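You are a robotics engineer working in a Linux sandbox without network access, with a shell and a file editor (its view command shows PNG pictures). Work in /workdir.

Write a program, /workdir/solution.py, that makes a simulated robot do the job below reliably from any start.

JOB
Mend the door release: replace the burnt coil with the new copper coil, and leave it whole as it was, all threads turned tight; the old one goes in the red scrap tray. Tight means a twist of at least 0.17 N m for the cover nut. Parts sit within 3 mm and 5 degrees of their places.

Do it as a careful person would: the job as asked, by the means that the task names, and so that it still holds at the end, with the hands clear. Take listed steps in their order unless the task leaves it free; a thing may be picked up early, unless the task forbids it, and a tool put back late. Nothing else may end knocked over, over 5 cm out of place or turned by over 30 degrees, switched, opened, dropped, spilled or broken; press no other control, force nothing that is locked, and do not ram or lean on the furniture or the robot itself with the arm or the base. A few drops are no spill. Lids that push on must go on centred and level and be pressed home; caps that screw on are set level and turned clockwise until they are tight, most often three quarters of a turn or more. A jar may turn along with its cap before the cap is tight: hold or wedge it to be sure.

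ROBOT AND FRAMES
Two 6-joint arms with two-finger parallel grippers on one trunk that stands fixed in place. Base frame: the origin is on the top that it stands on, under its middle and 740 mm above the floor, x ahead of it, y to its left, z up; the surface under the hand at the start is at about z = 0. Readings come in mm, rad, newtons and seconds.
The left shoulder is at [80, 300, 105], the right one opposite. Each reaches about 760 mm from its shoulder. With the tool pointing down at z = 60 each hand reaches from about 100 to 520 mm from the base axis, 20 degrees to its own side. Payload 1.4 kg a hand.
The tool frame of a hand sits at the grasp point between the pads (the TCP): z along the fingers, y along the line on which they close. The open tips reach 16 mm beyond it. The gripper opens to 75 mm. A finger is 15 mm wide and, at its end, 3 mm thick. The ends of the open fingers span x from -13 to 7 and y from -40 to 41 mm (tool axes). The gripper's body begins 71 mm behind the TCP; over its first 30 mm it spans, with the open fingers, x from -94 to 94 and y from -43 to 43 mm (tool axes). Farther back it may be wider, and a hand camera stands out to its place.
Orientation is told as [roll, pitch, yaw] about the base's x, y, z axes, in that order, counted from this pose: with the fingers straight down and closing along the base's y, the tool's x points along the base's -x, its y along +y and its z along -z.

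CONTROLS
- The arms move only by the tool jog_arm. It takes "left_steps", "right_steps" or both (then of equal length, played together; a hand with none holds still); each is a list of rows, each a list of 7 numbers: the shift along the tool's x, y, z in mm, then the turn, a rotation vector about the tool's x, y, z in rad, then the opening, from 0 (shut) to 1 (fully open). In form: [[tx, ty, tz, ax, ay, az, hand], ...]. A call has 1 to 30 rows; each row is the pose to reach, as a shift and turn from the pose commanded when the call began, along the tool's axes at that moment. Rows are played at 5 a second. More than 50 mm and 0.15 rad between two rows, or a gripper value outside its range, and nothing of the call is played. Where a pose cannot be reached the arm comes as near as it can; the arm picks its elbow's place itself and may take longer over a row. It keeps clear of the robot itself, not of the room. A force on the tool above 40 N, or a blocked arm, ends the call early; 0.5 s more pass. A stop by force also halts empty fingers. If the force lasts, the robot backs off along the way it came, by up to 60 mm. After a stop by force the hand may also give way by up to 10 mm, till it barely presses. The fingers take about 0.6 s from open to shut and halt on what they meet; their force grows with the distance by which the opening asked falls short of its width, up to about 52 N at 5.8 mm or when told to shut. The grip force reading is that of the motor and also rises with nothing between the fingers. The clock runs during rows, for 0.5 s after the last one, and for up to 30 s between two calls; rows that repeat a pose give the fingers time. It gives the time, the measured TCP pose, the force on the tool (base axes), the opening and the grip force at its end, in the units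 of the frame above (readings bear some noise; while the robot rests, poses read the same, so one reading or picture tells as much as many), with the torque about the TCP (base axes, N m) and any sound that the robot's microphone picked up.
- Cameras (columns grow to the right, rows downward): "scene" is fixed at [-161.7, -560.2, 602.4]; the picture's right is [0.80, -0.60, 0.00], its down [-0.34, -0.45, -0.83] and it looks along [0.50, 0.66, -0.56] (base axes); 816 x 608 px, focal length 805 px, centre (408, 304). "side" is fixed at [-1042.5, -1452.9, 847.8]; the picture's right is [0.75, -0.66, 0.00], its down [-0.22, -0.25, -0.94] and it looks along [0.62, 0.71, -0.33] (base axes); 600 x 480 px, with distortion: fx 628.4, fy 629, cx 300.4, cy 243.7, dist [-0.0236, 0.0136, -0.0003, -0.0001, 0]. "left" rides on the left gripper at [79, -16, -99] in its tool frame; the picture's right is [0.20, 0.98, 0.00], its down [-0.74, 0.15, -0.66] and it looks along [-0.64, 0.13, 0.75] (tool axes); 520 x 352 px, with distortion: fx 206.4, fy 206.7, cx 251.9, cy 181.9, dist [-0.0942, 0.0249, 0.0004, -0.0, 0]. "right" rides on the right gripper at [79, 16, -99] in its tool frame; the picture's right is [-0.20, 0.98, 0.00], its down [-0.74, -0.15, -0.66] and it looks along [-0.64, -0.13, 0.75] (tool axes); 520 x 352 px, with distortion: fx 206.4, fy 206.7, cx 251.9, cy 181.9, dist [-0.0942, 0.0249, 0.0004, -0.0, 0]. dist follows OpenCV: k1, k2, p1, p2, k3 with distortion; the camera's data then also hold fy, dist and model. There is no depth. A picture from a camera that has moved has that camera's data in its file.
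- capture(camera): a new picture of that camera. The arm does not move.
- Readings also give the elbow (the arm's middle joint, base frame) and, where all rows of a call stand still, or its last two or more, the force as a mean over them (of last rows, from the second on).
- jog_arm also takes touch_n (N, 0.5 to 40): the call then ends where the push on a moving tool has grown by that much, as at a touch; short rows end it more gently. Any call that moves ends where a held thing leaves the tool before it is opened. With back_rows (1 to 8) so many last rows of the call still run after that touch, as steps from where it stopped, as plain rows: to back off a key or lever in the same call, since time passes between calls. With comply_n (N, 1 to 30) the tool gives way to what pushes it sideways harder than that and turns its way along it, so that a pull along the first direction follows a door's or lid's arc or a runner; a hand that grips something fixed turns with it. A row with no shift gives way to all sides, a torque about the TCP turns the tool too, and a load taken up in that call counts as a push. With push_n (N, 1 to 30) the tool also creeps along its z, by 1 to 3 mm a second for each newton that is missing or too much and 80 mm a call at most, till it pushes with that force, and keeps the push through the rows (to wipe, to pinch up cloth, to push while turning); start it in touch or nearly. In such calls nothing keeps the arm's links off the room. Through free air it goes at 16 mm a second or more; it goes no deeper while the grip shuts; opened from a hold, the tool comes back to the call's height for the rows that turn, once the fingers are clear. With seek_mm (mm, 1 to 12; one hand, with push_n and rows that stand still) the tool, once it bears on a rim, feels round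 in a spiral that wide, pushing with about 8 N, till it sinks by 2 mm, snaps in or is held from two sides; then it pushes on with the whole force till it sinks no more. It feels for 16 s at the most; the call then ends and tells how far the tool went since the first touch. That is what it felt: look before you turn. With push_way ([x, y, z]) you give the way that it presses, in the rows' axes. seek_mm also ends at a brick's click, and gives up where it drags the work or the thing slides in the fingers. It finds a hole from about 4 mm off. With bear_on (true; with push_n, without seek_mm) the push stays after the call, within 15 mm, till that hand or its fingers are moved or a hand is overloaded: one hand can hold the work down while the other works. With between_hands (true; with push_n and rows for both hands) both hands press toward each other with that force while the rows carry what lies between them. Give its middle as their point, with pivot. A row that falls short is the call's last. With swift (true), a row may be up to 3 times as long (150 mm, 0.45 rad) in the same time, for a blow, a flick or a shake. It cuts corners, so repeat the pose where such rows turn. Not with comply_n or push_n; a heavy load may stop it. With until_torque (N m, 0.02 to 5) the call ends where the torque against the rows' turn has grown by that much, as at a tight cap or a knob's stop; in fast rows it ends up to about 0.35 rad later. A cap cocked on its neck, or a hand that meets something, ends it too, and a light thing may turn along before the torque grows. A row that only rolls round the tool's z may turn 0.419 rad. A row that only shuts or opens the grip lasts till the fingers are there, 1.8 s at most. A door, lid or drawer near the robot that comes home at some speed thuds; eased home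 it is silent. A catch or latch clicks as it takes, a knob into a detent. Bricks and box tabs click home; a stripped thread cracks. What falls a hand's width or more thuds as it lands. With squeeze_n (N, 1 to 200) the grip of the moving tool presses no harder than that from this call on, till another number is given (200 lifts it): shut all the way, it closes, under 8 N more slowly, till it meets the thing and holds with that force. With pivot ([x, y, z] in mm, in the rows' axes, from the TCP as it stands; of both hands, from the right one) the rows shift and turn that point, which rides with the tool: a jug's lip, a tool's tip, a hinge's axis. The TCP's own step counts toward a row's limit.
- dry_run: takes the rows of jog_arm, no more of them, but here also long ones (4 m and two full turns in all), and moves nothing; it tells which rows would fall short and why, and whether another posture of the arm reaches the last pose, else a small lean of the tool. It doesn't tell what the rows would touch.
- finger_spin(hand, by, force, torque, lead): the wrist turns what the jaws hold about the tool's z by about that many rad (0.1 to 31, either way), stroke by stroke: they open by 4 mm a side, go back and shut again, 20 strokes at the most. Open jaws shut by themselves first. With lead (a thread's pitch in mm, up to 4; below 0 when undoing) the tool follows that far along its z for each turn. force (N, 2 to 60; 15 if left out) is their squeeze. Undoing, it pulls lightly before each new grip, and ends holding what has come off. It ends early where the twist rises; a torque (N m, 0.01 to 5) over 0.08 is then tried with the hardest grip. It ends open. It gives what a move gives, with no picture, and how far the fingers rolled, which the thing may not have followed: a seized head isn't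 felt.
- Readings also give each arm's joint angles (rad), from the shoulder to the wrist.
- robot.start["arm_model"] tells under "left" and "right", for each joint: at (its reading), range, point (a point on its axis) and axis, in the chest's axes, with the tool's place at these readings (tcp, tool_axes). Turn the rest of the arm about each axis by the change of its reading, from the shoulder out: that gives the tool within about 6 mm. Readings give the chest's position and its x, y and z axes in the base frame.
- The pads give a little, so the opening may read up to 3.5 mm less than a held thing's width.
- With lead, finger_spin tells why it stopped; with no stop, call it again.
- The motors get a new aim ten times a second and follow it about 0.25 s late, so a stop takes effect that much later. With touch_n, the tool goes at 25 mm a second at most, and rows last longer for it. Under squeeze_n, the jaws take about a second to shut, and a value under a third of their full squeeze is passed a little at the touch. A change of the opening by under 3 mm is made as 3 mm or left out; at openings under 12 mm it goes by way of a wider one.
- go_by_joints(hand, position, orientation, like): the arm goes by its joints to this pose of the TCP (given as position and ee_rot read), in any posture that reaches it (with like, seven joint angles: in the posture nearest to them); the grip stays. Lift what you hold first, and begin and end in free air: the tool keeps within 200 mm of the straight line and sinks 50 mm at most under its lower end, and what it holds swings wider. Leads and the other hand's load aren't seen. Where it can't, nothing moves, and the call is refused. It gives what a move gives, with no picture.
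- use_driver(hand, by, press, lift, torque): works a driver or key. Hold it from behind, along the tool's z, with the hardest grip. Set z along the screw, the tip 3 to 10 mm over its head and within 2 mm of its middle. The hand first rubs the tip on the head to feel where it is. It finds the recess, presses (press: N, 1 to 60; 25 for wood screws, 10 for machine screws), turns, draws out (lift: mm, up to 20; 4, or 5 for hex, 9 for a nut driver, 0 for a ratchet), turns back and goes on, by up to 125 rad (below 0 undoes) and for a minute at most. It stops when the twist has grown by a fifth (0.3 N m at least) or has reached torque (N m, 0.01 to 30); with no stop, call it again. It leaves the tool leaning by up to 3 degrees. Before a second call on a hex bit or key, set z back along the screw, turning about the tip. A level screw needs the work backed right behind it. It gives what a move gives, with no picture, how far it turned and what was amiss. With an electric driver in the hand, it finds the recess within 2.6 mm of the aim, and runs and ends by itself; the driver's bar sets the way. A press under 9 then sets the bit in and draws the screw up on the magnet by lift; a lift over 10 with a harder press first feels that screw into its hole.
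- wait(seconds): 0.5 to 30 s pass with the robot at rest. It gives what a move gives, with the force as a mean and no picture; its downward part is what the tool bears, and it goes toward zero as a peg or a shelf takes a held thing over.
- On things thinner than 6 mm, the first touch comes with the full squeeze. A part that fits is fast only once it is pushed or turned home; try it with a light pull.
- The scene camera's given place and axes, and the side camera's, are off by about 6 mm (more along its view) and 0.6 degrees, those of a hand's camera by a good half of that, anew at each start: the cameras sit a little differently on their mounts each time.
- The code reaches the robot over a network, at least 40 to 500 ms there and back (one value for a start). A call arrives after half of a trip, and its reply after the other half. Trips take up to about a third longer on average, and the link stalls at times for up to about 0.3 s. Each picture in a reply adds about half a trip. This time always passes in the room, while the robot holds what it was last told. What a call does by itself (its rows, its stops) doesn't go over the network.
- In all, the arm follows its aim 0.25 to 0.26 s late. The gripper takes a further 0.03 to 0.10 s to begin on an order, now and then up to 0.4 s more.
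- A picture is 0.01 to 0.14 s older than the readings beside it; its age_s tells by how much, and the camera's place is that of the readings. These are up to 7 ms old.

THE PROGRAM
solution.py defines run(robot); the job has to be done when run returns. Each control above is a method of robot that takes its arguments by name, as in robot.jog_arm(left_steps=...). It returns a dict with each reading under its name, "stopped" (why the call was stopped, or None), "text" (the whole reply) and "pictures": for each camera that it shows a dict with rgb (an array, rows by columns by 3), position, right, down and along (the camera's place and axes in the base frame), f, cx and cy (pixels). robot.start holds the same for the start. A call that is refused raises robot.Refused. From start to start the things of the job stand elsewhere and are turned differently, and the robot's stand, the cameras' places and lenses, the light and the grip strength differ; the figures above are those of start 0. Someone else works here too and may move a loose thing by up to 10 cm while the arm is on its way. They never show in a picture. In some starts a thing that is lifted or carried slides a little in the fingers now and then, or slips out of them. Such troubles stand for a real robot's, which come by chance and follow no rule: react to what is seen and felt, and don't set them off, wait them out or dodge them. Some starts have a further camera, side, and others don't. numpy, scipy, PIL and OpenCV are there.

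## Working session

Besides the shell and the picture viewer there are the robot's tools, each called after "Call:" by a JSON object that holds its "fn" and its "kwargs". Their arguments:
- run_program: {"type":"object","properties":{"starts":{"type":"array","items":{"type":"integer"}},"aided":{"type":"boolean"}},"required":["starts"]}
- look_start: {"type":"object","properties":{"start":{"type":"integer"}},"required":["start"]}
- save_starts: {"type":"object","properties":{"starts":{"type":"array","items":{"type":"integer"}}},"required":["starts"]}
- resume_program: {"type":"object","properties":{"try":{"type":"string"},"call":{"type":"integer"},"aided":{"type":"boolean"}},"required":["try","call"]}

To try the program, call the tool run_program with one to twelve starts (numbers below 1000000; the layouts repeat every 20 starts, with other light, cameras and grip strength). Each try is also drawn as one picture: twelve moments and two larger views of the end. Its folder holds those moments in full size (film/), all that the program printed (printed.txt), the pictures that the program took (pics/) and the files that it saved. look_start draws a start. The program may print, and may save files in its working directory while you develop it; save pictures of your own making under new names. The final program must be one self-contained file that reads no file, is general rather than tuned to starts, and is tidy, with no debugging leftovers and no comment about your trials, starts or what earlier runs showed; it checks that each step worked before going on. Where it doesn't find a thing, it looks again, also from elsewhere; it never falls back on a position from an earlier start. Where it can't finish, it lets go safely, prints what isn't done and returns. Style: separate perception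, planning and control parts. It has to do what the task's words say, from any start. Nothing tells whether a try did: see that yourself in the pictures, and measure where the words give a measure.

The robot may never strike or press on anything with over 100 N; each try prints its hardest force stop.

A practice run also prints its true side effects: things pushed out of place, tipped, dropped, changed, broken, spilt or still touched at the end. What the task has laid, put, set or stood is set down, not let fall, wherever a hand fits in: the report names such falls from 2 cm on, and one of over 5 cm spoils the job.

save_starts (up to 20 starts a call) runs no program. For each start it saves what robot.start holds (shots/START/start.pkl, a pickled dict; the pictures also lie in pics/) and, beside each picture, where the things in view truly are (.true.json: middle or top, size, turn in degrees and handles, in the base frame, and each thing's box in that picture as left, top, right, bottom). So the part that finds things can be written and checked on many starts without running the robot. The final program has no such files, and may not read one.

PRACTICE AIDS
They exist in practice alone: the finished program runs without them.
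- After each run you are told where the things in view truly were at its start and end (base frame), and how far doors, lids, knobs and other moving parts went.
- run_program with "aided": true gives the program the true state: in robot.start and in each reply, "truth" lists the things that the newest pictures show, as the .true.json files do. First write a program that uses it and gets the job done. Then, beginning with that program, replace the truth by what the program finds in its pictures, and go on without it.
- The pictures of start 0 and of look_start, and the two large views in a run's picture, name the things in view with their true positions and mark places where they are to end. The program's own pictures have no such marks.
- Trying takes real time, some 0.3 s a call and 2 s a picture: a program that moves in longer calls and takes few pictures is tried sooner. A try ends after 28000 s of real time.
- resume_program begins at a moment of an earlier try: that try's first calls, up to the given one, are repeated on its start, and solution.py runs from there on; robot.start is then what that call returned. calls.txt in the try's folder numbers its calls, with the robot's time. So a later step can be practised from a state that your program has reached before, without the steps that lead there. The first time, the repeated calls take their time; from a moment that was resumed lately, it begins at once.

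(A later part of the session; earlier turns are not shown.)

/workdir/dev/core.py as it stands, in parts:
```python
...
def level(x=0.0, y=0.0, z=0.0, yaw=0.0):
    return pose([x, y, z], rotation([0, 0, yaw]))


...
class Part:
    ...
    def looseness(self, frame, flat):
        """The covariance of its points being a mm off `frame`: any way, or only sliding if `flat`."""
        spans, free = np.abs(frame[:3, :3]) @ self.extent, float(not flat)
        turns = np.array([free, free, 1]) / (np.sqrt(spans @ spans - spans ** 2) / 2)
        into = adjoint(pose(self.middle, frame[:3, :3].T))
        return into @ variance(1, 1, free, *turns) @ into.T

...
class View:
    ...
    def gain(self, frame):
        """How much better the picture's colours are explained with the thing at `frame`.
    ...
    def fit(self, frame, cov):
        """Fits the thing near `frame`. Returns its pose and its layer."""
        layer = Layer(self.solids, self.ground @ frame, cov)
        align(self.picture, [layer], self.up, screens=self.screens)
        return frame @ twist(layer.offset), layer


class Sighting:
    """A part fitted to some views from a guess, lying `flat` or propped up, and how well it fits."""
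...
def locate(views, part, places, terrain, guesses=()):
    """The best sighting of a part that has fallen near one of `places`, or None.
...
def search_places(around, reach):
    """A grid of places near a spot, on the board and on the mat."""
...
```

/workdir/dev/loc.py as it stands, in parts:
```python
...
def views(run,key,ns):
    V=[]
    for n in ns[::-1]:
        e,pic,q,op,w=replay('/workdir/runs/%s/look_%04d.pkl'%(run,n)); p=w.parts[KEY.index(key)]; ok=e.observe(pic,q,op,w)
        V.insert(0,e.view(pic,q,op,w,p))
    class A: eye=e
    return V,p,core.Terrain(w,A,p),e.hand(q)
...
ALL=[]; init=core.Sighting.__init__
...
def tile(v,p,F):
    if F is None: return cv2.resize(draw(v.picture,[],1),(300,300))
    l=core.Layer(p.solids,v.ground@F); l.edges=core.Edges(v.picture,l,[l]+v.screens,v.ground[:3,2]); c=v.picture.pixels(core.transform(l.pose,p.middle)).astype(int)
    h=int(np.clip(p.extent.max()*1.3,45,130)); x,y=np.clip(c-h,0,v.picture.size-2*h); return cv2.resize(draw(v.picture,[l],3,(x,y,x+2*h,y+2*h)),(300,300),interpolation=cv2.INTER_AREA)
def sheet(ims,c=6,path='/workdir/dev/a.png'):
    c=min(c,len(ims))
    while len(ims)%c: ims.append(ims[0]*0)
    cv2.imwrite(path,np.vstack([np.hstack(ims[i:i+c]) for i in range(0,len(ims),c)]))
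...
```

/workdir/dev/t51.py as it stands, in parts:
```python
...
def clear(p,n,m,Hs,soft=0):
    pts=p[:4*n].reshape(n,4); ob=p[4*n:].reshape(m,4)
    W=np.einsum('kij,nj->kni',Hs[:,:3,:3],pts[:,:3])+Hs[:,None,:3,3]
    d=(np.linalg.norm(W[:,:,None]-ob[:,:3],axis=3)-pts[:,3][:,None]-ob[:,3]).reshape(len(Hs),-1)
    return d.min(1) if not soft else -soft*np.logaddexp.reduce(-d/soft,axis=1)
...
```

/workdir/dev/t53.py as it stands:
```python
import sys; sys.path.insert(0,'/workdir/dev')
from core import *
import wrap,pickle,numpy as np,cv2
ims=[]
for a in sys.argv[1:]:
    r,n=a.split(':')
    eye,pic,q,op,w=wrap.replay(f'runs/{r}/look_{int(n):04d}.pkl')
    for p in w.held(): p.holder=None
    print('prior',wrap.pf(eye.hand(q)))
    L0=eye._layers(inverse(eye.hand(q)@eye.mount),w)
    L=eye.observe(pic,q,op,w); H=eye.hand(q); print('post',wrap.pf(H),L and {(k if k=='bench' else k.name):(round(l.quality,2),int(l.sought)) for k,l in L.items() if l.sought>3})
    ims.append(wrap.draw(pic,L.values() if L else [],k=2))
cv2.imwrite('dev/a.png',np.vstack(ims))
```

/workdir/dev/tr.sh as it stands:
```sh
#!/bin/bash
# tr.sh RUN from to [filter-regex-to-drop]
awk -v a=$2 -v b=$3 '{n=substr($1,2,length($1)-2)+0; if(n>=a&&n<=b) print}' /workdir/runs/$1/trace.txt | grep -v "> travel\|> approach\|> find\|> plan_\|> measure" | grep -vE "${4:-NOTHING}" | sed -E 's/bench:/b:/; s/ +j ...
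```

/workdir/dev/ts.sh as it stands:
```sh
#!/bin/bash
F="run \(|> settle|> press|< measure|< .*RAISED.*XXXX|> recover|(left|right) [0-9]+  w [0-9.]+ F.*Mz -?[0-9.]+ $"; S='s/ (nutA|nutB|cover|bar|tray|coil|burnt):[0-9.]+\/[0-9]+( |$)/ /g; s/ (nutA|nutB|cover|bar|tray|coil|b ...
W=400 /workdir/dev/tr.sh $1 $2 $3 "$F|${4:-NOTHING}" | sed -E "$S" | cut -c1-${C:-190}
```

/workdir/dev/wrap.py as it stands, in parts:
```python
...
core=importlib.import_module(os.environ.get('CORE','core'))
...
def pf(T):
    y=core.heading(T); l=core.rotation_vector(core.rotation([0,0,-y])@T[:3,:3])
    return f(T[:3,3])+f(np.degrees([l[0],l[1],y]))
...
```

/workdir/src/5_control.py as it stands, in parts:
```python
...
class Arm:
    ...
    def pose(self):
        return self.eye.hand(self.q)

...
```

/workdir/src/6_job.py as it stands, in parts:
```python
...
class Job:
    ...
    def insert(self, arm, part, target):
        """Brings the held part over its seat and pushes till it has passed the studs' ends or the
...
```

View /workdir/dev/a.png

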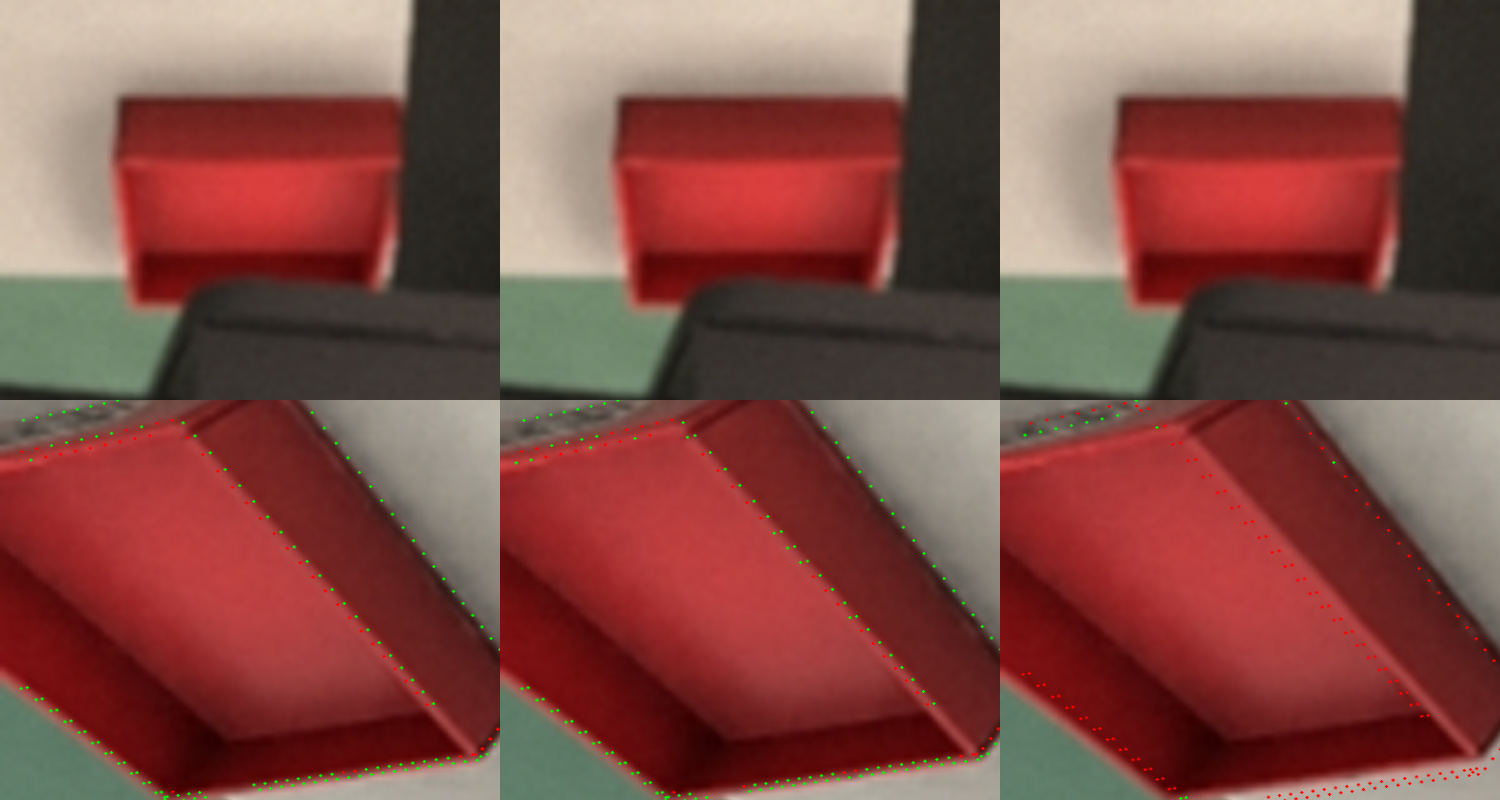

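```bash
cd /workdir && C=190 dev/ts.sh 031_start161 396 460 | grep -vE "^\[[0-9]+\] (left|right) [0-9]+  w|> spot|> locate|seek_fallen|RECOVER|< (pick|settle) RAISED|plan_pick" | head -50; python3 dev/t53.py 031_start161:423 031_start161:458
```

```text
[398] look (-3.8 -3.1 158.3)(-0.9 -1.0 -0.0)  b:0.77/327 nutB:0.19/28err(-0.0 -3.5 3.1) burnt:0.65/69err(0.1 -2.4 -0.4) tray:0.72/130err(-0.2 -1.6 -0.8)
[398] < locate ev101 q0.83 (19.1 -12.5 49.8)up(0.11 0.98 0.16)
[400] look (42.5 -9.6 121.8)(0.0 -0.1 -57.3)  b:0.86/234 cover:0.80/159err(-12.1 8.6 26.2) tray:0.51/12err(-0.2 -1.6 -0.8)
[402] look (40.0 -13.9 120.7)(-0.3 -0.0 57.0)  b:0.92/175 cover:0.42/162err(-12.1 8.6 26.2) 
[402] < locate ev164 q0.64 (24.6 -23.4 58.4)up(0.01 1.00 -0.00)
[402] > pick  cover left (-0.2 -13.0 21.0)(90.0 -0.0 -0.7) 63.04
[405] look (47.4 -22.5 96.5)(-0.6 0.3 -90.8)  b:0.72/203 cover:0.80/134err(-7.1 -2.7 28.6) 
[407] look (49.6 -24.6 73.5)(-4.1 -1.2 -91.7)  b:0.77/163 cover:0.42/45err(-7.1 -2.7 28.6) 
[409] look (49.4 -25.8 70.7)(-4.2 -1.0 -91.4)  b:0.78/162 cover:0.39/44err(-7.1 -2.7 28.6) 
[410] left 4 {'squeeze_n': 28} w 0.0 F [-1.4, 1.3, -0.7] Mz 0.01 
[414] look (47.3 -26.4 133.2)(0.1 0.2 0.0)  b:0.81/301 nutB:0.11/36err(-0.0 -3.5 3.1) burnt:0.59/4err(-0.0 -2.4 -0.4) tray:0.56/79err(-0.0 -1.6 -0.8)
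[414] < locate ev109 q0.79 (21.2 -13.7 55.1)up(-0.24 -0.97 0.09)
[416] look (43.7 -9.8 125.3)(-0.1 0.6 -56.7)  b:0.91/216 nutB:0.41/4err(-0.0 -3.5 3.1) cover:0.79/159err(-12.0 10.6 27.1) tray:0.51/15err(-0.1 -1.8 -0.8)
[418] look (40.6 -15.1 127.7)(-0.3 -0.1 57.3)  b:0.91/175 cover:0.45/156err(-12.0 10.6 27.1) 
[418] < locate ev206 q0.73 (22.8 -23.6 56.9)up(-0.02 -1.00 0.07)
[418] > pick  cover right (-0.2 -13.0 21.0)(-90.0 0.0 179.1) 63.04
[418] > rest  left
[421] look (20.8 -1.7 115.6)(-6.2 -4.7 92.2)  b:0.66/148 cover:0.74/170err(-11.7 -3.3 27.5) 
[423] look (43.1 -23.8 77.6)(-1.3 -1.8 90.0)  b:0.54/143 cover:0.24/46err(-11.7 -3.3 27.5) 
[424] > rest  right
[427] look (44.1 -20.9 136.9)(-0.5 -0.5 0.2)  b:0.80/301 nutB:0.16/36err(-0.0 -3.5 3.1) burnt:0.68/9err(-0.2 -2.5 -0.4) tray:0.60/81err(0.2 -1.7 -0.8)
[427] < locate ev107 q0.77 (20.2 -12.5 57.3)up(0.12 0.99 0.10)
[429] look (39.4 -11.9 124.7)(-0.2 0.3 -57.1)  b:0.88/219 cover:0.79/169err(-12.6 8.6 27.8) tray:0.51/15err(0.1 -1.7 -0.8)
[431] look (40.2 -13.9 123.3)(-0.2 0.1 57.5)  b:0.91/174 cover:0.51/98err(-12.2 8.4 27.5) 
[431] < locate ev206 q0.71 (22.8 -23.4 56.6)up(0.02 1.00 0.07)
[431] > pick  cover left (-5.2 -11.9 21.0)(90.0 -0.0 -23.6) 52.04
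[434] look (40.9 -1.9 116.2)(4.7 -22.0 -91.4)  b:0.90/179 nutB:0.00/4err(-0.0 -3.5 3.1) cover:0.67/157err(-9.1 -0.4 28.3) burnt:0.52/20err(-0.2 -2.6 -0.4) tray:0.71/46err(0.2 -1.7 -0.8)
[436] look (49.3 -15.9 68.9)(-0.9 -22.1 -90.2)  b:0.73/143 cover:0.15/37err(-9.1 -0.4 28.3) 
[439] look (46.7 -26.8 136.4)(-0.4 -0.7 -0.2)  b:0.83/297 nutB:0.14/36err(-0.0 -3.5 3.1) burnt:0.63/16err(-0.3 -2.7 -0.4) tray:0.68/82err(0.5 -1.9 -0.8)
[439] < locate ev108 q0.77 (20.9 -13.6 56.2)up(0.14 0.99 0.09)
[441] look (43.2 -11.4 122.5)(0.0 0.7 -57.2)  b:0.90/224 cover:0.81/160err(-12.2 8.1 27.7) tray:0.47/11err(0.4 -1.9 -0.8)
[443] look (39.5 -15.9 123.3)(0.1 0.0 57.0)  b:0.94/174 cover:0.38/162err(-12.2 8.1 27.7) 
[443] < locate ev213 q0.73 (22.7 -22.2 56.2)up(0.07 0.99 0.08)
[443] > pick  cover left (-9.8 -8.5 21.0)(90.0 0.0 -49.2) 52.04
[443] > drag  cover
[443] < plan_drag <left (43.6 -22.4 101.0)(0.0 0.0 -90.0) >
[447] look (44.7 -20.3 102.2)(0.0 0.4 -90.0)  b:0.78/204 cover:0.33/54err(-12.4 -0.4 28.8) 
[447] < drag RAISED the cover is not where it was
[451] look (42.7 -23.4 133.8)(-0.2 -0.1 -0.1)  b:0.78/313 nutB:0.14/35err(-0.0 -3.5 3.1) burnt:0.71/8err(-0.5 -2.7 -0.4) tray:0.64/82err(0.7 -1.8 -0.8)
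[451] < locate ev111 q0.79 (20.7 -13.2 54.9)up(-0.22 -0.97 0.10)
[453] look (42.6 -10.8 127.2)(-0.2 0.4 -57.1)  b:0.90/224 nutB:0.37/3err(-0.0 -3.5 3.1) cover:0.79/164err(-12.1 9.9 27.3) tray:0.53/16err(0.6 -1.9 -0.8)
[455] look (41.6 -15.1 126.1)(-0.4 -0.0 57.1)  b:0.92/175 cover:0.45/155err(-12.1 9.9 27.3) 
[455] < locate ev208 q0.72 (23.0 -21.9 55.7)up(-0.07 -0.99 0.07)
[455] > pick  cover left (-9.9 -8.5 21.0)(90.0 0.0 -49.3) 52.04
[458] look (41.9 22.1 121.9)(4.7 -45.1 -91.8)  b:0.83/187 cover:0.37/118err(-12.0 0.1 28.3) burnt:0.67/17err(-0.4 -2.7 -0.4) tray:0.61/31err(0.3 -1.8 -0.8)
prior (44.4 -23.5 74.6)(-1.6 -1.5 89.0)
post (43.1 -23.8 77.6)(-1.3 -1.8 90.0) {'bench': (np.float64(0.54), 143), 'cover': (np.float64(0.24), 46), 'retainer bar': (np.float64(0.5), 33), 'new coil': (np.float64(0.64), 53)}
prior (41.2 19.4 122.0)(4.5 -45.0 -91.6)
post (41.9 22.1 121.9)(4.7 -45.1 -91.8) {'bench': (np.float64(0.83), 187), 'cover': (np.float64(0.37), 118), 'retainer bar': (np.float64(0.66), 68), 'burnt coil': (np.float64(0.67), 17), 'new coil': (np.float64(0.54), 62), 'scrap tray': (np.float64(0.61), 31)}
```

View /workdir/dev/a.png

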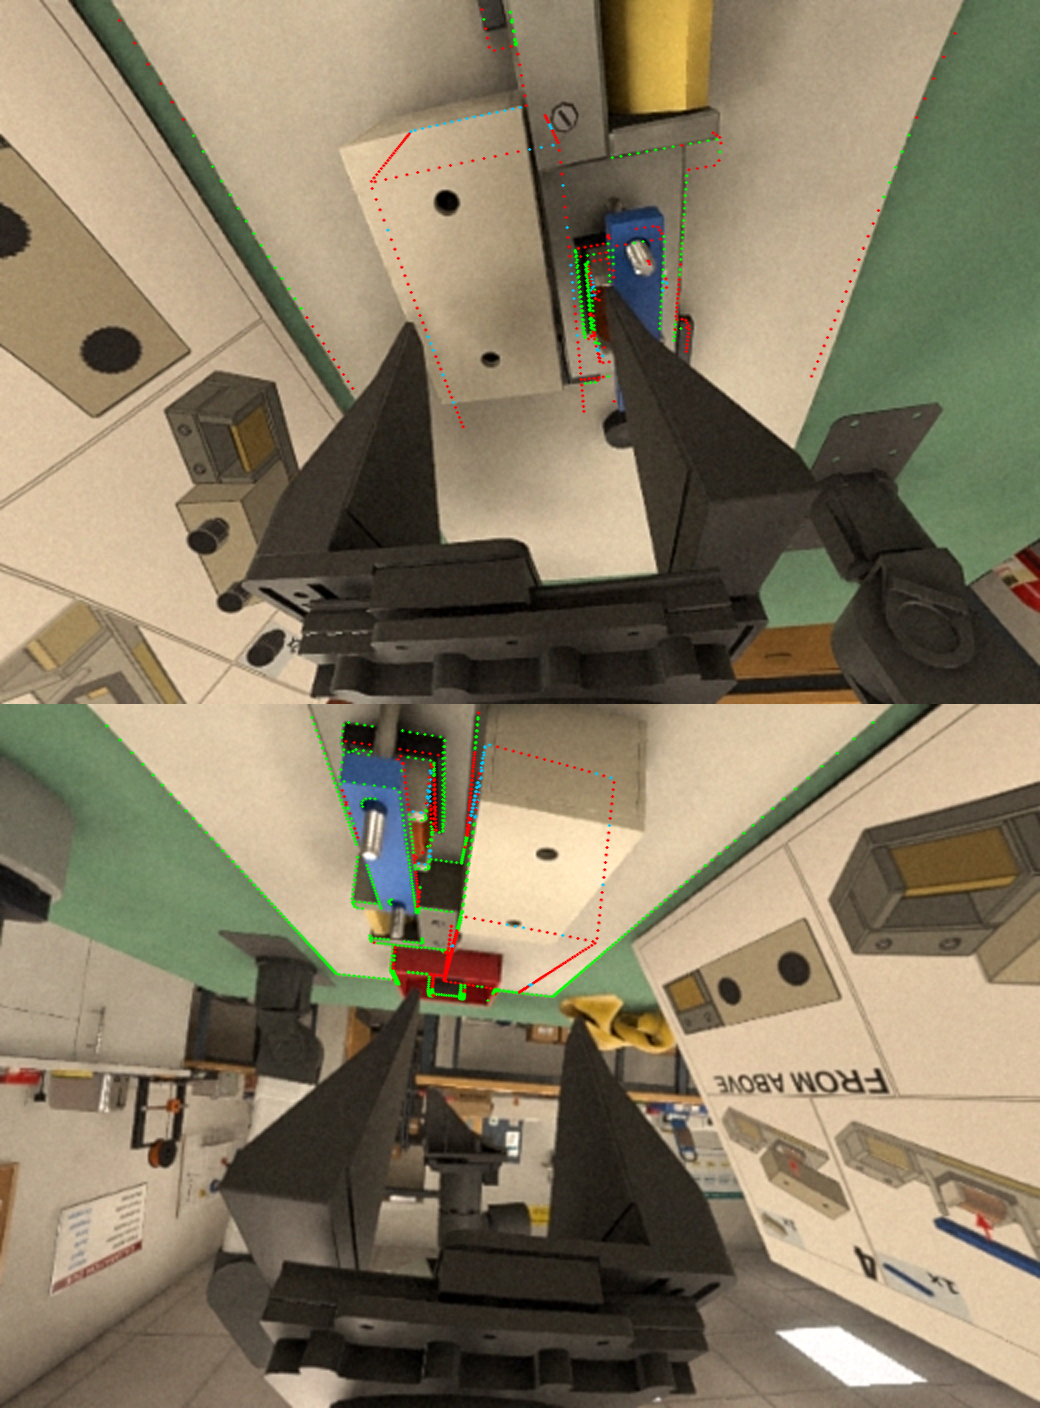

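```bash
cd /workdir && cat dev/loc.py; cat dev/t30.py | head -60
```

```text
# loc.py RUN key n1[,n2] ... : run locate on saved looks (first = main view), draw
import sys,glob; sys.path.insert(0,'/workdir/dev')
from wrap import *
def views(run,key,ns):
    V=[]
    for n in ns[::-1]:
        e,pic,q,op,w=replay('/workdir/runs/%s/look_%04d.pkl'%(run,n)); p=w.parts[KEY.index(key)]; ok=e.observe(pic,q,op,w)
        V.insert(0,e.view(pic,q,op,w,p))
    class A: eye=e
    return V,p,core.Terrain(w,A,p),e.hand(q)
def up(F): return f(F[2,:3],2)
ALL=[]; init=core.Sighting.__init__
def rec(s,*a): init(s,*a); ALL.append(s)
core.Sighting.__init__=rec
def tile(v,p,F):
    if F is None: return cv2.resize(draw(v.picture,[],1),(300,300))
    l=core.Layer(p.solids,v.ground@F); l.edges=core.Edges(v.picture,l,[l]+v.screens,v.ground[:3,2]); c=v.picture.pixels(core.transform(l.pose,p.middle)).astype(int)
    h=int(np.clip(p.extent.max()*1.3,45,130)); x,y=np.clip(c-h,0,v.picture.size-2*h); return cv2.resize(draw(v.picture,[l],3,(x,y,x+2*h,y+2*h)),(300,300),interpolation=cv2.INTER_AREA)
def sheet(ims,c=6,path='/workdir/dev/a.png'):
    c=min(c,len(ims))
    while len(ims)%c: ims.append(ims[0]*0)
    cv2.imwrite(path,np.vstack([np.hstack(ims[i:i+c]) for i in range(0,len(ims),c)]))
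if __name__=='__main__':
    ims=[]
    for item in sys.argv[1:]:
        run,key,ns=item.split(':'); V,p,ter,H=views(run,key,[int(n) for n in ns.split(',')]); t=truth_of(key,H[:3,3]); t0=time.time(); ALL.clear()
        s=core.locate(V,p,core.search_places(H[:3,3],150 if len(V)==1 else 50),ter)
        print(item,'%.0fs'%(time.time()-t0),'truth',t and (f(np.array(t['centre'])-S.origin,0),t['yaw'],t['tilt'])); shown=[]
        for a in sorted(ALL,key=lambda a:-a.rank):
            if len(shown)<3 and all(np.linalg.norm(a.pose[2,:3]*[0,0,1]-b.pose[2,:3]*[0,0,1])>.3 or np.linalg.norm(a.pose[:3,2]-b.pose[:3,2])>.5 or np.linalg.norm(a.pose[:3,3]-b.pose[:3,3])>8 for b in shown):
                shown.append(a); print("   ev%.0f q%.2f %s"%(a.evidence,a.quality,"flat" if a.flat else "free"),f(core.transform(a.pose,p.middle)),'up',up(a.pose),'z',f(a.pose[:3,2],1),'#%d'%ALL.index(a))
        ims+=[tile(v,p,s and s.pose) for v in V]
    sheet(ims)
import sys,glob; sys.path.insert(0,'/workdir/dev')
from wrap import *
for r in sorted(glob.glob('/workdir/runs/%s*'%sys.argv[1]))[int(sys.argv[2])::2]:
    fs=sorted(glob.glob(r+'/look_*.pkl')); out=r[-2:]
    for x in (fs[0],fs[3]):
        e,pic,q,op,w=replay(x); B=e.bench.copy(); e.forget_bench(); w.tray.lose(None); w.coil.lose(None); t0=time.time()
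        ok=e.find_bench(pic,q,op,w); out+=' | %s d%.1f %.0fs'%(ok,np.linalg.norm((e.bench-B)[:2,3]),time.time()-t0)
        for k,p in (('tray',w.tray),('coil',w.coil)):
            t0=time.time(); v=e.view(pic,q,op,w,p); s=core.locate_upright(v,p,core.search_places(np.zeros(2),np.inf))
            if s is None: out+=' %s:-'%k
            else:
                F=s.pose; t=truth_of(k,mid(p,F)); out+=' %s:%.2f/%.0f e%.1f'%(k,s.quality,s.evidence,np.linalg.norm((mid(p,F)-np.array(t['centre'])+S.origin)[:2]) if t else -1)
            out+=' %.0fs'%(time.time()-t0)
    print(out,flush=True)
```

```bash
cd /workdir && cat > dev/t57.py <<'E'
import sys; sys.path.insert(0,'/workdir/dev')
from loc import *
V,p,ter,H=views('031_start161','cover',[418,416,414])
T=core.level(56,-22,8,np.radians(-91))
for v in V:
    F,l=v.fit(T,p.looseness(T,True)); print('true',pf(F),'q%.2f/%d gain %.0f'%(l.quality,l.sought,v.gain(F)))
s=core.Sighting(V,p,T,True); print('true sighting',s.evidence,s.quality)
ALL.clear(); b=core.locate(V,p,core.search_places(np.array([44,-22.]),45),ter); print('best',pf(b.pose),b.evidence,b.quality,b.flat)
for v in V:
    F,l=v.fit(b.pose,p.looseness(b.pose,False)*.6); print('wrong',pf(F),'q%.2f/%d gain %.0f'%(l.quality,l.sought,v.gain(F)))
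for a in ALL:
    if a.pose[2,2]>.9: print('  upright tried',pf(a.pose),'%.0f %.2f'%(a.evidence,a.quality),a.flat)
sheet([tile(v,p,T) for v in V]+[tile(v,p,b.pose) for v in V],3)
E
OMP_NUM_THREADS=1 python3 dev/t57.py
```

```text
true (55.4 -22.2 8.0)(0.0 0.0 -91.3) q0.90/92 gain -0
true (55.5 -22.0 8.0)(0.0 0.0 -91.5) q0.84/77 gain 1
true (55.6 -21.9 8.0)(0.0 0.0 -91.4) q0.87/65 gain 1
true sighting 119.81720337163279 0.8694312390819227
best (29.1 -21.6 30.2)(87.3 -0.6 89.0) 198.43852810333823 0.7582759713632446 False
wrong (29.7 -21.8 29.6)(85.9 -0.6 89.0) q0.78/106 gain 2
wrong (29.0 -20.9 29.8)(86.2 -0.1 88.6) q0.76/98 gain 26
wrong (28.8 -20.7 29.5)(86.0 -0.4 89.0) q0.73/113 gain 38
  upright tried (55.4 -22.2 8.0)(0.0 0.0 88.7) 120 0.87 True
  upright tried (55.4 -22.2 8.0)(0.0 0.0 88.7) 120 0.87 True
  upright tried (55.4 -22.2 8.0)(0.0 0.0 88.7) 120 0.87 True
  upright tried (55.4 -22.2 8.0)(0.0 0.0 88.7) 120 0.87 True
  upright tried (55.4 -22.2 8.0)(0.0 0.0 88.7) 120 0.87 True
  upright tried (55.4 -22.2 8.0)(0.0 0.0 88.7) 120 0.87 True
  upright tried (55.8 -22.3 7.8)(-0.6 0.2 88.7) 119 0.87 False
  upright tried (55.8 -22.3 7.8)(-0.6 0.2 88.7) 119 0.87 False
  upright tried (55.8 -22.3 7.8)(-0.6 0.2 88.7) 119 0.87 False
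  upright tried (55.8 -22.3 7.8)(-0.6 0.2 88.7) 119 0.87 False
  upright tried (55.8 -22.3 7.8)(-0.6 0.2 88.7) 119 0.87 False
  upright tried (55.8 -22.3 7.9)(-0.5 0.2 88.7) 119 0.87 False
```

View /workdir/dev/a.png

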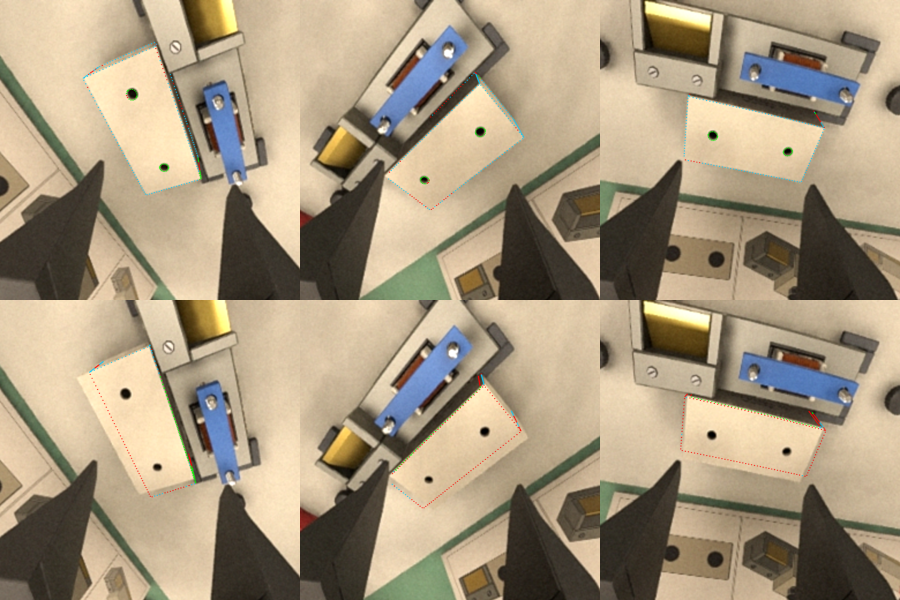

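```bash
cd /workdir
f() { C=200 dev/ts.sh $1 $2 $3 | grep -vE "^\[[0-9]+\] (left|right) [0-9]+  w|> spot|> locate|RECOVER" | sed -E 's/ (nutA|nutB|cover|bar|tray|coil|burnt):[0-9.]+\/[0-9]+err\([^)]*\)( |$)/ \1:e /g' | head -${4:-14}; echo; }; f 031_start143 258 279; f 031_start143 591 610 16; f 031_start158 556 577 16; grep -E "^\[(60[3-9])\] +(track|jog)" runs/031_start143/trace.txt | cut -c1-170 | head -6
```

```text
[258] right 4 {'squeeze_n': 28} w 25.7 F [1.7, 3.9, 1.8] Mz 0.1 
[260] look (-0.2 1.2 113.8)(-0.2 -0.4 88.5)  b:0.91/216 bar:0.94/108 burnt:0.82/78HELD(-0.2 0.2 -29.3)(0.5 0.2 179.8)at(-0.3 1.2 84.5)(0.7 0.6 -91.7)err(-0.4 0.1 -1.0)
[262] look (6.1 -279.1 55.6)(0.8 0.7 -0.4)  b:0.80/109 burnt:0.84/81HELD(-0.2 0.2 -29.2)(0.7 0.3 179.8)at(5.6 -278.5 26.3)(-0.1 -0.3 179.4)err(0.6 -0.6 -2.1)tilt1 
[264] look (12.8 -277.9 47.0)(0.5 0.8 -0.5)  b:0.78/96 burnt:0.89/81HELD(-0.2 0.1 -29.2)(0.8 0.4 179.8)at(12.1 -277.4 17.9)(0.2 -0.5 179.3)err(0.2 -1.4 -1.5)tilt1 
[266] look (16.7 -277.4 49.0)(0.7 0.2 0.0)  b:0.76/98 burnt:0.84/81HELD(-0.3 0.1 -29.0)(0.9 0.4 179.8)at(16.3 -276.9 19.9)(0.2 0.2 179.9)err(0.3 -0.9 -1.5)tilt1 tray:e 
[268] look (17.3 -277.5 48.0)(0.7 0.7 0.0)  b:0.73/96 burnt:0.92/81HELD(-0.3 0.1 -29.0)(0.9 0.4 179.9)at(16.6 -277.0 18.9)(0.2 -0.3 179.9)err(0.7 -1.0 -1.5)tilt1 tray:e 
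[270] look (17.6 -277.5 47.4)(0.8 0.9 0.3)  b:0.76/96 burnt:0.88/81HELD(-0.3 0.1 -29.0)(0.9 0.4 179.9)at(16.9 -277.0 18.4)(0.1 -0.5 -179.9)err(-0.0 -0.9 -2.1)tilt1 tray:e 
[272] look (17.0 -278.1 47.2)(1.1 0.8 0.0)  b:0.76/97 burnt:0.86/81HELD(-0.3 0.1 -29.1)(1.0 0.4 179.9)at(16.3 -277.4 18.2)(-0.1 -0.5 179.9)err(0.4 -1.4 -1.2)tilt1 tray:e 
[274] look (16.4 -278.1 47.4)(0.9 0.8 -0.3)  b:0.75/96 burnt:0.86/81HELD(-0.3 0.1 -29.0)(1.0 0.4 179.9)at(15.7 -277.5 18.4)(0.1 -0.4 179.6)err(0.8 -1.5 -2.0)tilt1 tray:e 
[276] look (17.2 -278.4 47.0)(0.9 0.9 0.1)  b:0.76/96 burnt:0.92/81HELD(-0.3 0.1 -29.0)(1.0 0.3 179.9)at(16.4 -277.8 18.0)(0.2 -0.5 -180.0)err(0.6 -1.8 -1.5)tilt1 tray:e 
[278] look (16.9 -277.3 46.0)(1.0 1.3 0.1)  b:0.76/97 burnt:0.87/81HELD(-0.3 0.1 -29.0)(1.1 0.3 179.9)at(15.9 -276.6 17.1)(0.1 -1.0 -179.9)err(0.1 -1.6 -1.4)tilt2 tray:e 
[278] < settle RAISED the right hand does not settle at the scrap tray
[279] > park  burnt
[279] < plan_parking (-56.6 -182.2 8.0)(0.0 0.0 -180.0)

[591] look (1.1 32.0 109.2)(0.9 -0.1 71.1)  b:0.92/61 
[591] CHECKPOINT step 13 call 591
[591] STEP 13 screw a cover nut on tight
[591] < plan_turning <left -3.02 1.08>
[591] > start_nut  left nutB -3.02
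[591] < plan_pick <0.18 left (0.0 0.0 19.5)(0.0 0.0 -120.0) 44.70>
[591] > pick  nutB left (0.0 0.0 19.5)(0.0 0.0 -120.0) 44.70
[593] look (90.7 -21.6 56.8)(-0.2 -0.3 -53.3)  b:0.67/138 
[595] look (83.5 -23.4 25.0)(-0.4 1.1 -54.1)  b:0.63/79 
[597] look (90.4 -25.5 25.9)(0.1 -0.3 -54.1)  b:0.59/107 
[599] look (88.2 -21.7 24.9)(0.2 0.9 -54.3)  b:0.61/105 
[601] look (89.1 -22.8 24.8)(-0.0 0.5 -54.8)  b:0.58/102 
[603] look (89.7 -24.9 25.3)(-0.3 -0.0 -54.6)  b:0.59/103 
[605] look (90.1 -24.3 28.1)(0.4 0.1 -54.6)  b:0.61/106 
[607] look (87.8 -23.2 24.7)(-0.3 0.7 -54.6)  b:0.62/105 
[609] look (88.8 -23.2 24.7)(-0.2 0.5 -54.5)  b:0.62/103 

[556] right 4 {'squeeze_n': 200} w 22.0 F [8.9, 6.5, 2.6] Mz -0.04 
[558] look (76.3 -22.3 28.3)(-1.1 0.0 -12.1)  b:0.85/28 nutA:e nutB:0.82/15HELD(4.4 -0.1 -19.2)(0.1 0.1 -0.0)at(80.5 -23.6 9.0)(-1.0 0.1 -12.1)err(1.5 -0.5 -1.0)tilt1 tray:0.87
[558] > insert  right nutB (0.0 -32.0 62.0)(0.0 0.0 90.0)
[560] look (-6.8 -36.6 100.6)(-0.3 0.6 90.9)  b:0.91/165 nutB:0.75/13HELD(4.2 -0.1 -19.0)(0.0 -0.2 -0.0)at(-6.7 -32.6 81.5)(-0.2 0.4 90.9)err(0.3 0.5 -0.5)tilt1 
[560] INJECT bias (0.2 2.5)
[562] look (-6.1 -33.2 93.5)(-0.7 0.3 91.2)  b:0.92/128 nutB:0.78/13HELD(4.1 -0.0 -18.9)(-0.0 -0.4 -0.0)at(-6.0 -29.2 74.6)(-0.7 -0.1 91.2)err(-0.1 -0.2 -0.4)tilt1 
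[564] look (-4.2 -32.8 97.8)(-0.6 -0.1 90.7)  b:0.94/130 nutB:0.75/14HELD(4.1 -0.1 -18.8)(-0.0 -0.5 -0.0)at(-4.0 -28.7 79.1)(-0.6 -0.6 90.7)err(-0.1 0.2 0.1)tilt1 
[566] look (-3.4 -32.3 96.6)(-0.5 -0.2 90.6)  b:0.94/130 nutB:0.75/13HELD(4.0 -0.1 -18.6)(-0.0 -0.6 -0.0)at(-3.2 -28.2 78.0)(-0.6 -0.8 90.6)err(0.7 -0.3 -0.0)tilt1 
[568] look (-4.4 -32.3 92.7)(-0.3 0.7 90.8)  b:0.94/127 nutB:0.78/14HELD(3.9 -0.1 -18.6)(-0.1 -0.7 -0.0)at(-4.3 -28.6 74.1)(-0.4 -0.0 90.8)err(0.7 0.4 0.1)tilt1 
[570] look (-4.1 -32.0 92.8)(-0.1 0.5 90.6)  b:0.93/128 nutB:0.73/14HELD(3.9 -0.1 -18.5)(-0.1 -0.7 -0.0)at(-4.0 -28.3 74.3)(-0.2 -0.2 90.6)err(-0.0 -0.3 0.3)tilt1 
[572] look (-4.6 -30.8 94.2)(-0.3 0.4 90.8)  b:0.94/128 nutB:0.74/13HELD(3.9 -0.1 -18.4)(-0.1 -0.8 -0.0)at(-4.5 -27.0 75.7)(-0.4 -0.4 90.8)err(0.4 -0.1 0.7)tilt1 
[574] look (-5.1 -31.2 92.4)(0.2 0.5 90.6)  b:0.94/127 nutB:0.70/13HELD(3.8 -0.1 -18.4)(-0.1 -0.8 -0.0)at(-5.1 -27.6 74.0)(0.1 -0.3 90.6)err(-0.1 -0.6 0.0)tilt1 
[576] look (-5.2 -31.9 92.3)(0.2 0.8 90.7)  b:0.94/127 nutB:0.70/13HELD(3.8 -0.0 -18.3)(-0.1 -0.9 -0.0)at(-5.2 -28.4 73.9)(0.0 -0.1 90.7)err(0.8 -0.5 0.9)tilt1 
[576] < settle RAISED the right hand does not settle at the cover nut
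[576] < insert RAISED the right hand does not settle at the cover nut
[576] < start_nut RAISED the right hand does not settle at the cover nut

[604]     jog_arm left 9  t 1540.9 w 42.9 F [7.9, -9.7, 2.0] Mz 0.07 
[604]     track left run (-12 -20 67 -63 -20 -20) err (-7 -1 1 1 8 5) lag (10 -10 -3 -6 -23 -57) mm (2.9 3.3 0.4)
[606]     jog_arm left 9  t 1543.5 w 42.9 F [7.8, -10.3, 2.4] Mz 0.12 
[606]     track left run (-12 -20 67 -63 -20 -20) err (-9 1 11 1 -5 1) lag (12 -12 -13 -6 -14 -53) mm (0.2 4.3 -2.8)
[608]     jog_arm left 9  t 1546.2 w 42.9 F [10.1, -12.2, 2.4] Mz 0.06 
[608]     track left run (-12 -20 67 -63 -20 -20) err (-10 -1 14 -4 -2 1) lag (13 -11 -16 -2 -14 -53) mm (1.2 4.4 -2.8)
```

```bash
cd /workdir && python3 dev/t53.py 031_start143:607 031_start143:274 >/dev/null; grep -E "^\[(26[1-9]|27[0-7])\] +(track|jog)" runs/031_start143/trace.txt | cut -c1-150 | sed -n '1,8p;15,18p'; grep -E "^\[(9[3-9]|10[0-3])\] +(track|jog|go_by)" runs/031_start143/trace.txt | cut -c1-250; grep -E "^\[(262|274)\] look" runs/031_start143/trace.txt | grep -oE "tray.*"; tail -4 runs/031_start143/trace.txt | cut -c1-220
```

```text
[261]     jog_arm right 19  t 696.7 w 25.7 F [0.5, 1.9, 3.0] Mz 0.09 
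[261]     track right run (-893 10 935 -416 -8 648) err (-2 -22 30 3 4 11) lag (-3 45 -13 -28 -20 -2) mm (-8.8 -1.7 -1.1)
[263]     jog_arm right 9  t 699.3 w 25.7 F [1.4, 2.3, 3.1] Mz -0.06 
[263]     track right run (-12 55 44 -60 -20 -20) err (-1 -15 28 -3 4 11) lag (-4 42 -14 -23 -20 -30) mm (-7.4 -1.1 -2.2)
[265]     jog_arm right 9  t 702.0 w 25.7 F [-0.3, 1.9, 3.3] Mz -0.11 
[265]     track right run (-12 20 44 -60 -20 -20) err (1 -14 16 -4 3 4) lag (-5 48 -13 -20 -20 -28) mm (-3.4 -0.4 -0.3)
[267]     jog_arm right 9  t 704.6 w 25.7 F [0.2, 2.6, 3.3] Mz -0.1 
[267]     track right run (-12 20 44 -60 -20 -20) err (-0 -3 10 1 4 3) lag (-4 45 -12 -23 -23 -30) mm (-3.1 -0.9 -1.1)
[275]     jog_arm right 9  t 715.2 w 25.7 F [0.0, 1.2, 3.0] Mz -0.06 
[275]     track right run (-12 20 44 -60 -20 -20) err (-2 -1 10 -0 2 -2) lag (-0 43 -12 -20 -22 -26) mm (-3.1 -1.0 -1.8)
[277]     jog_arm right 9  t 717.9 w 25.7 F [0.5, 2.4, 2.5] Mz -0.09 
[277]     track right run (-12 20 44 -60 -20 -20) err (1 6 8 2 0 1) lag (-2 36 -10 -22 -21 -28) mm (-3.5 -0.1 -2.9)
[94]     jog_arm right 4 {'squeeze_n': 200} t 283.5 w 21.8 F [-1.7, -2.1, 0.1] Mz -0.01 
[95]     jog_arm right 22  t 288.5 w 20.7 F [5.2, 9.7, 2.5] Mz -0.09 
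[96]     jog_arm right 15  t 289.9 w 0.0 F [0.0, -0.6, 0.0] Mz 0.08 ['stopped in row 3 (right hand): the held thing left the tool; the commanded pose is now the measured one']
[97]     jog_arm right 4  t 291.5 w 21.1 F [0.0, 0.7, 0.1] Mz 0.04 
[98]     jog_arm right 8  t 293.6 w 21.1 F [-6.6, -10.6, -3.1] Mz 0.06 
[98]     track right run (-2 16 -137 121 0 -2) err (1 -1 -13 5 -0 6) lag (-1 20 -4 13 0 -6) mm (-0.1 1.2 3.7)
[99]     jog_arm right 23  t 299.0 w 74.9 F [-3.9, 1.4, -3.9] Mz 0.11 
[99]     track right run (-1189 11 -15 83 -2 559) err (-14 -31 33 3 17 8) lag (7 49 -48 14 -0 3) mm (-10.2 -4.1 -0.9)
[100]     jog_arm left 24  t 304.5 w 44.9 F [-3.7, 7.0, -3.6] Mz 0.1 
[101]     jog_arm left 6  t 306.3 w 44.9 F [-1.0, 0.8, 1.6] Mz 0.09 
[101]     track left run (1105 246 4 -28 -7 -1801) err (-5 -1 15 -9 -1 1) lag (12 22 1 -11 -17 -15) mm (0.2 2.6 -3.6)
[103]     jog_arm left 8  t 308.7 w 44.9 F [-1.5, -0.8, 3.5] Mz 0.14 
[103]     track left run (-12 20 52 -65 -20 -20) err (3 3 2 -4 3 3) lag (-8 18 14 -15 -22 -18) mm (-0.1 -0.3 -1.4)
tray:0.87/122 0.9s
tray:0.80/126err(-0.2 -1.5 -0.8) 0.8s
[749]     track right run (-227 -119 16 277 -5 -232) err (-4 -27 22 -9 -1 -8) lag (-1 16 -24 24 -15 -23) mm (-4.1 -0.4 -0.0)
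[749] left offset (-1 2 9 34 40 6) bench (278.8 16.4 -0.8)(0.2 0.4 0.5) origin [285.  10.   0.] lead (13 32 10 30 10 -16) (2 -26 -41 -11 -15 -30)
[749] right offset (-2 6 10 -7 -18 -36) bench (282.6 11.9 -3.2)(-0.1 0.5 0.5) origin [285.  10.   0.] lead (4 33 -2 17 13 -4) (-4 -8 -30 -27 -16 -30)
[749] WALL 06:00:47
```

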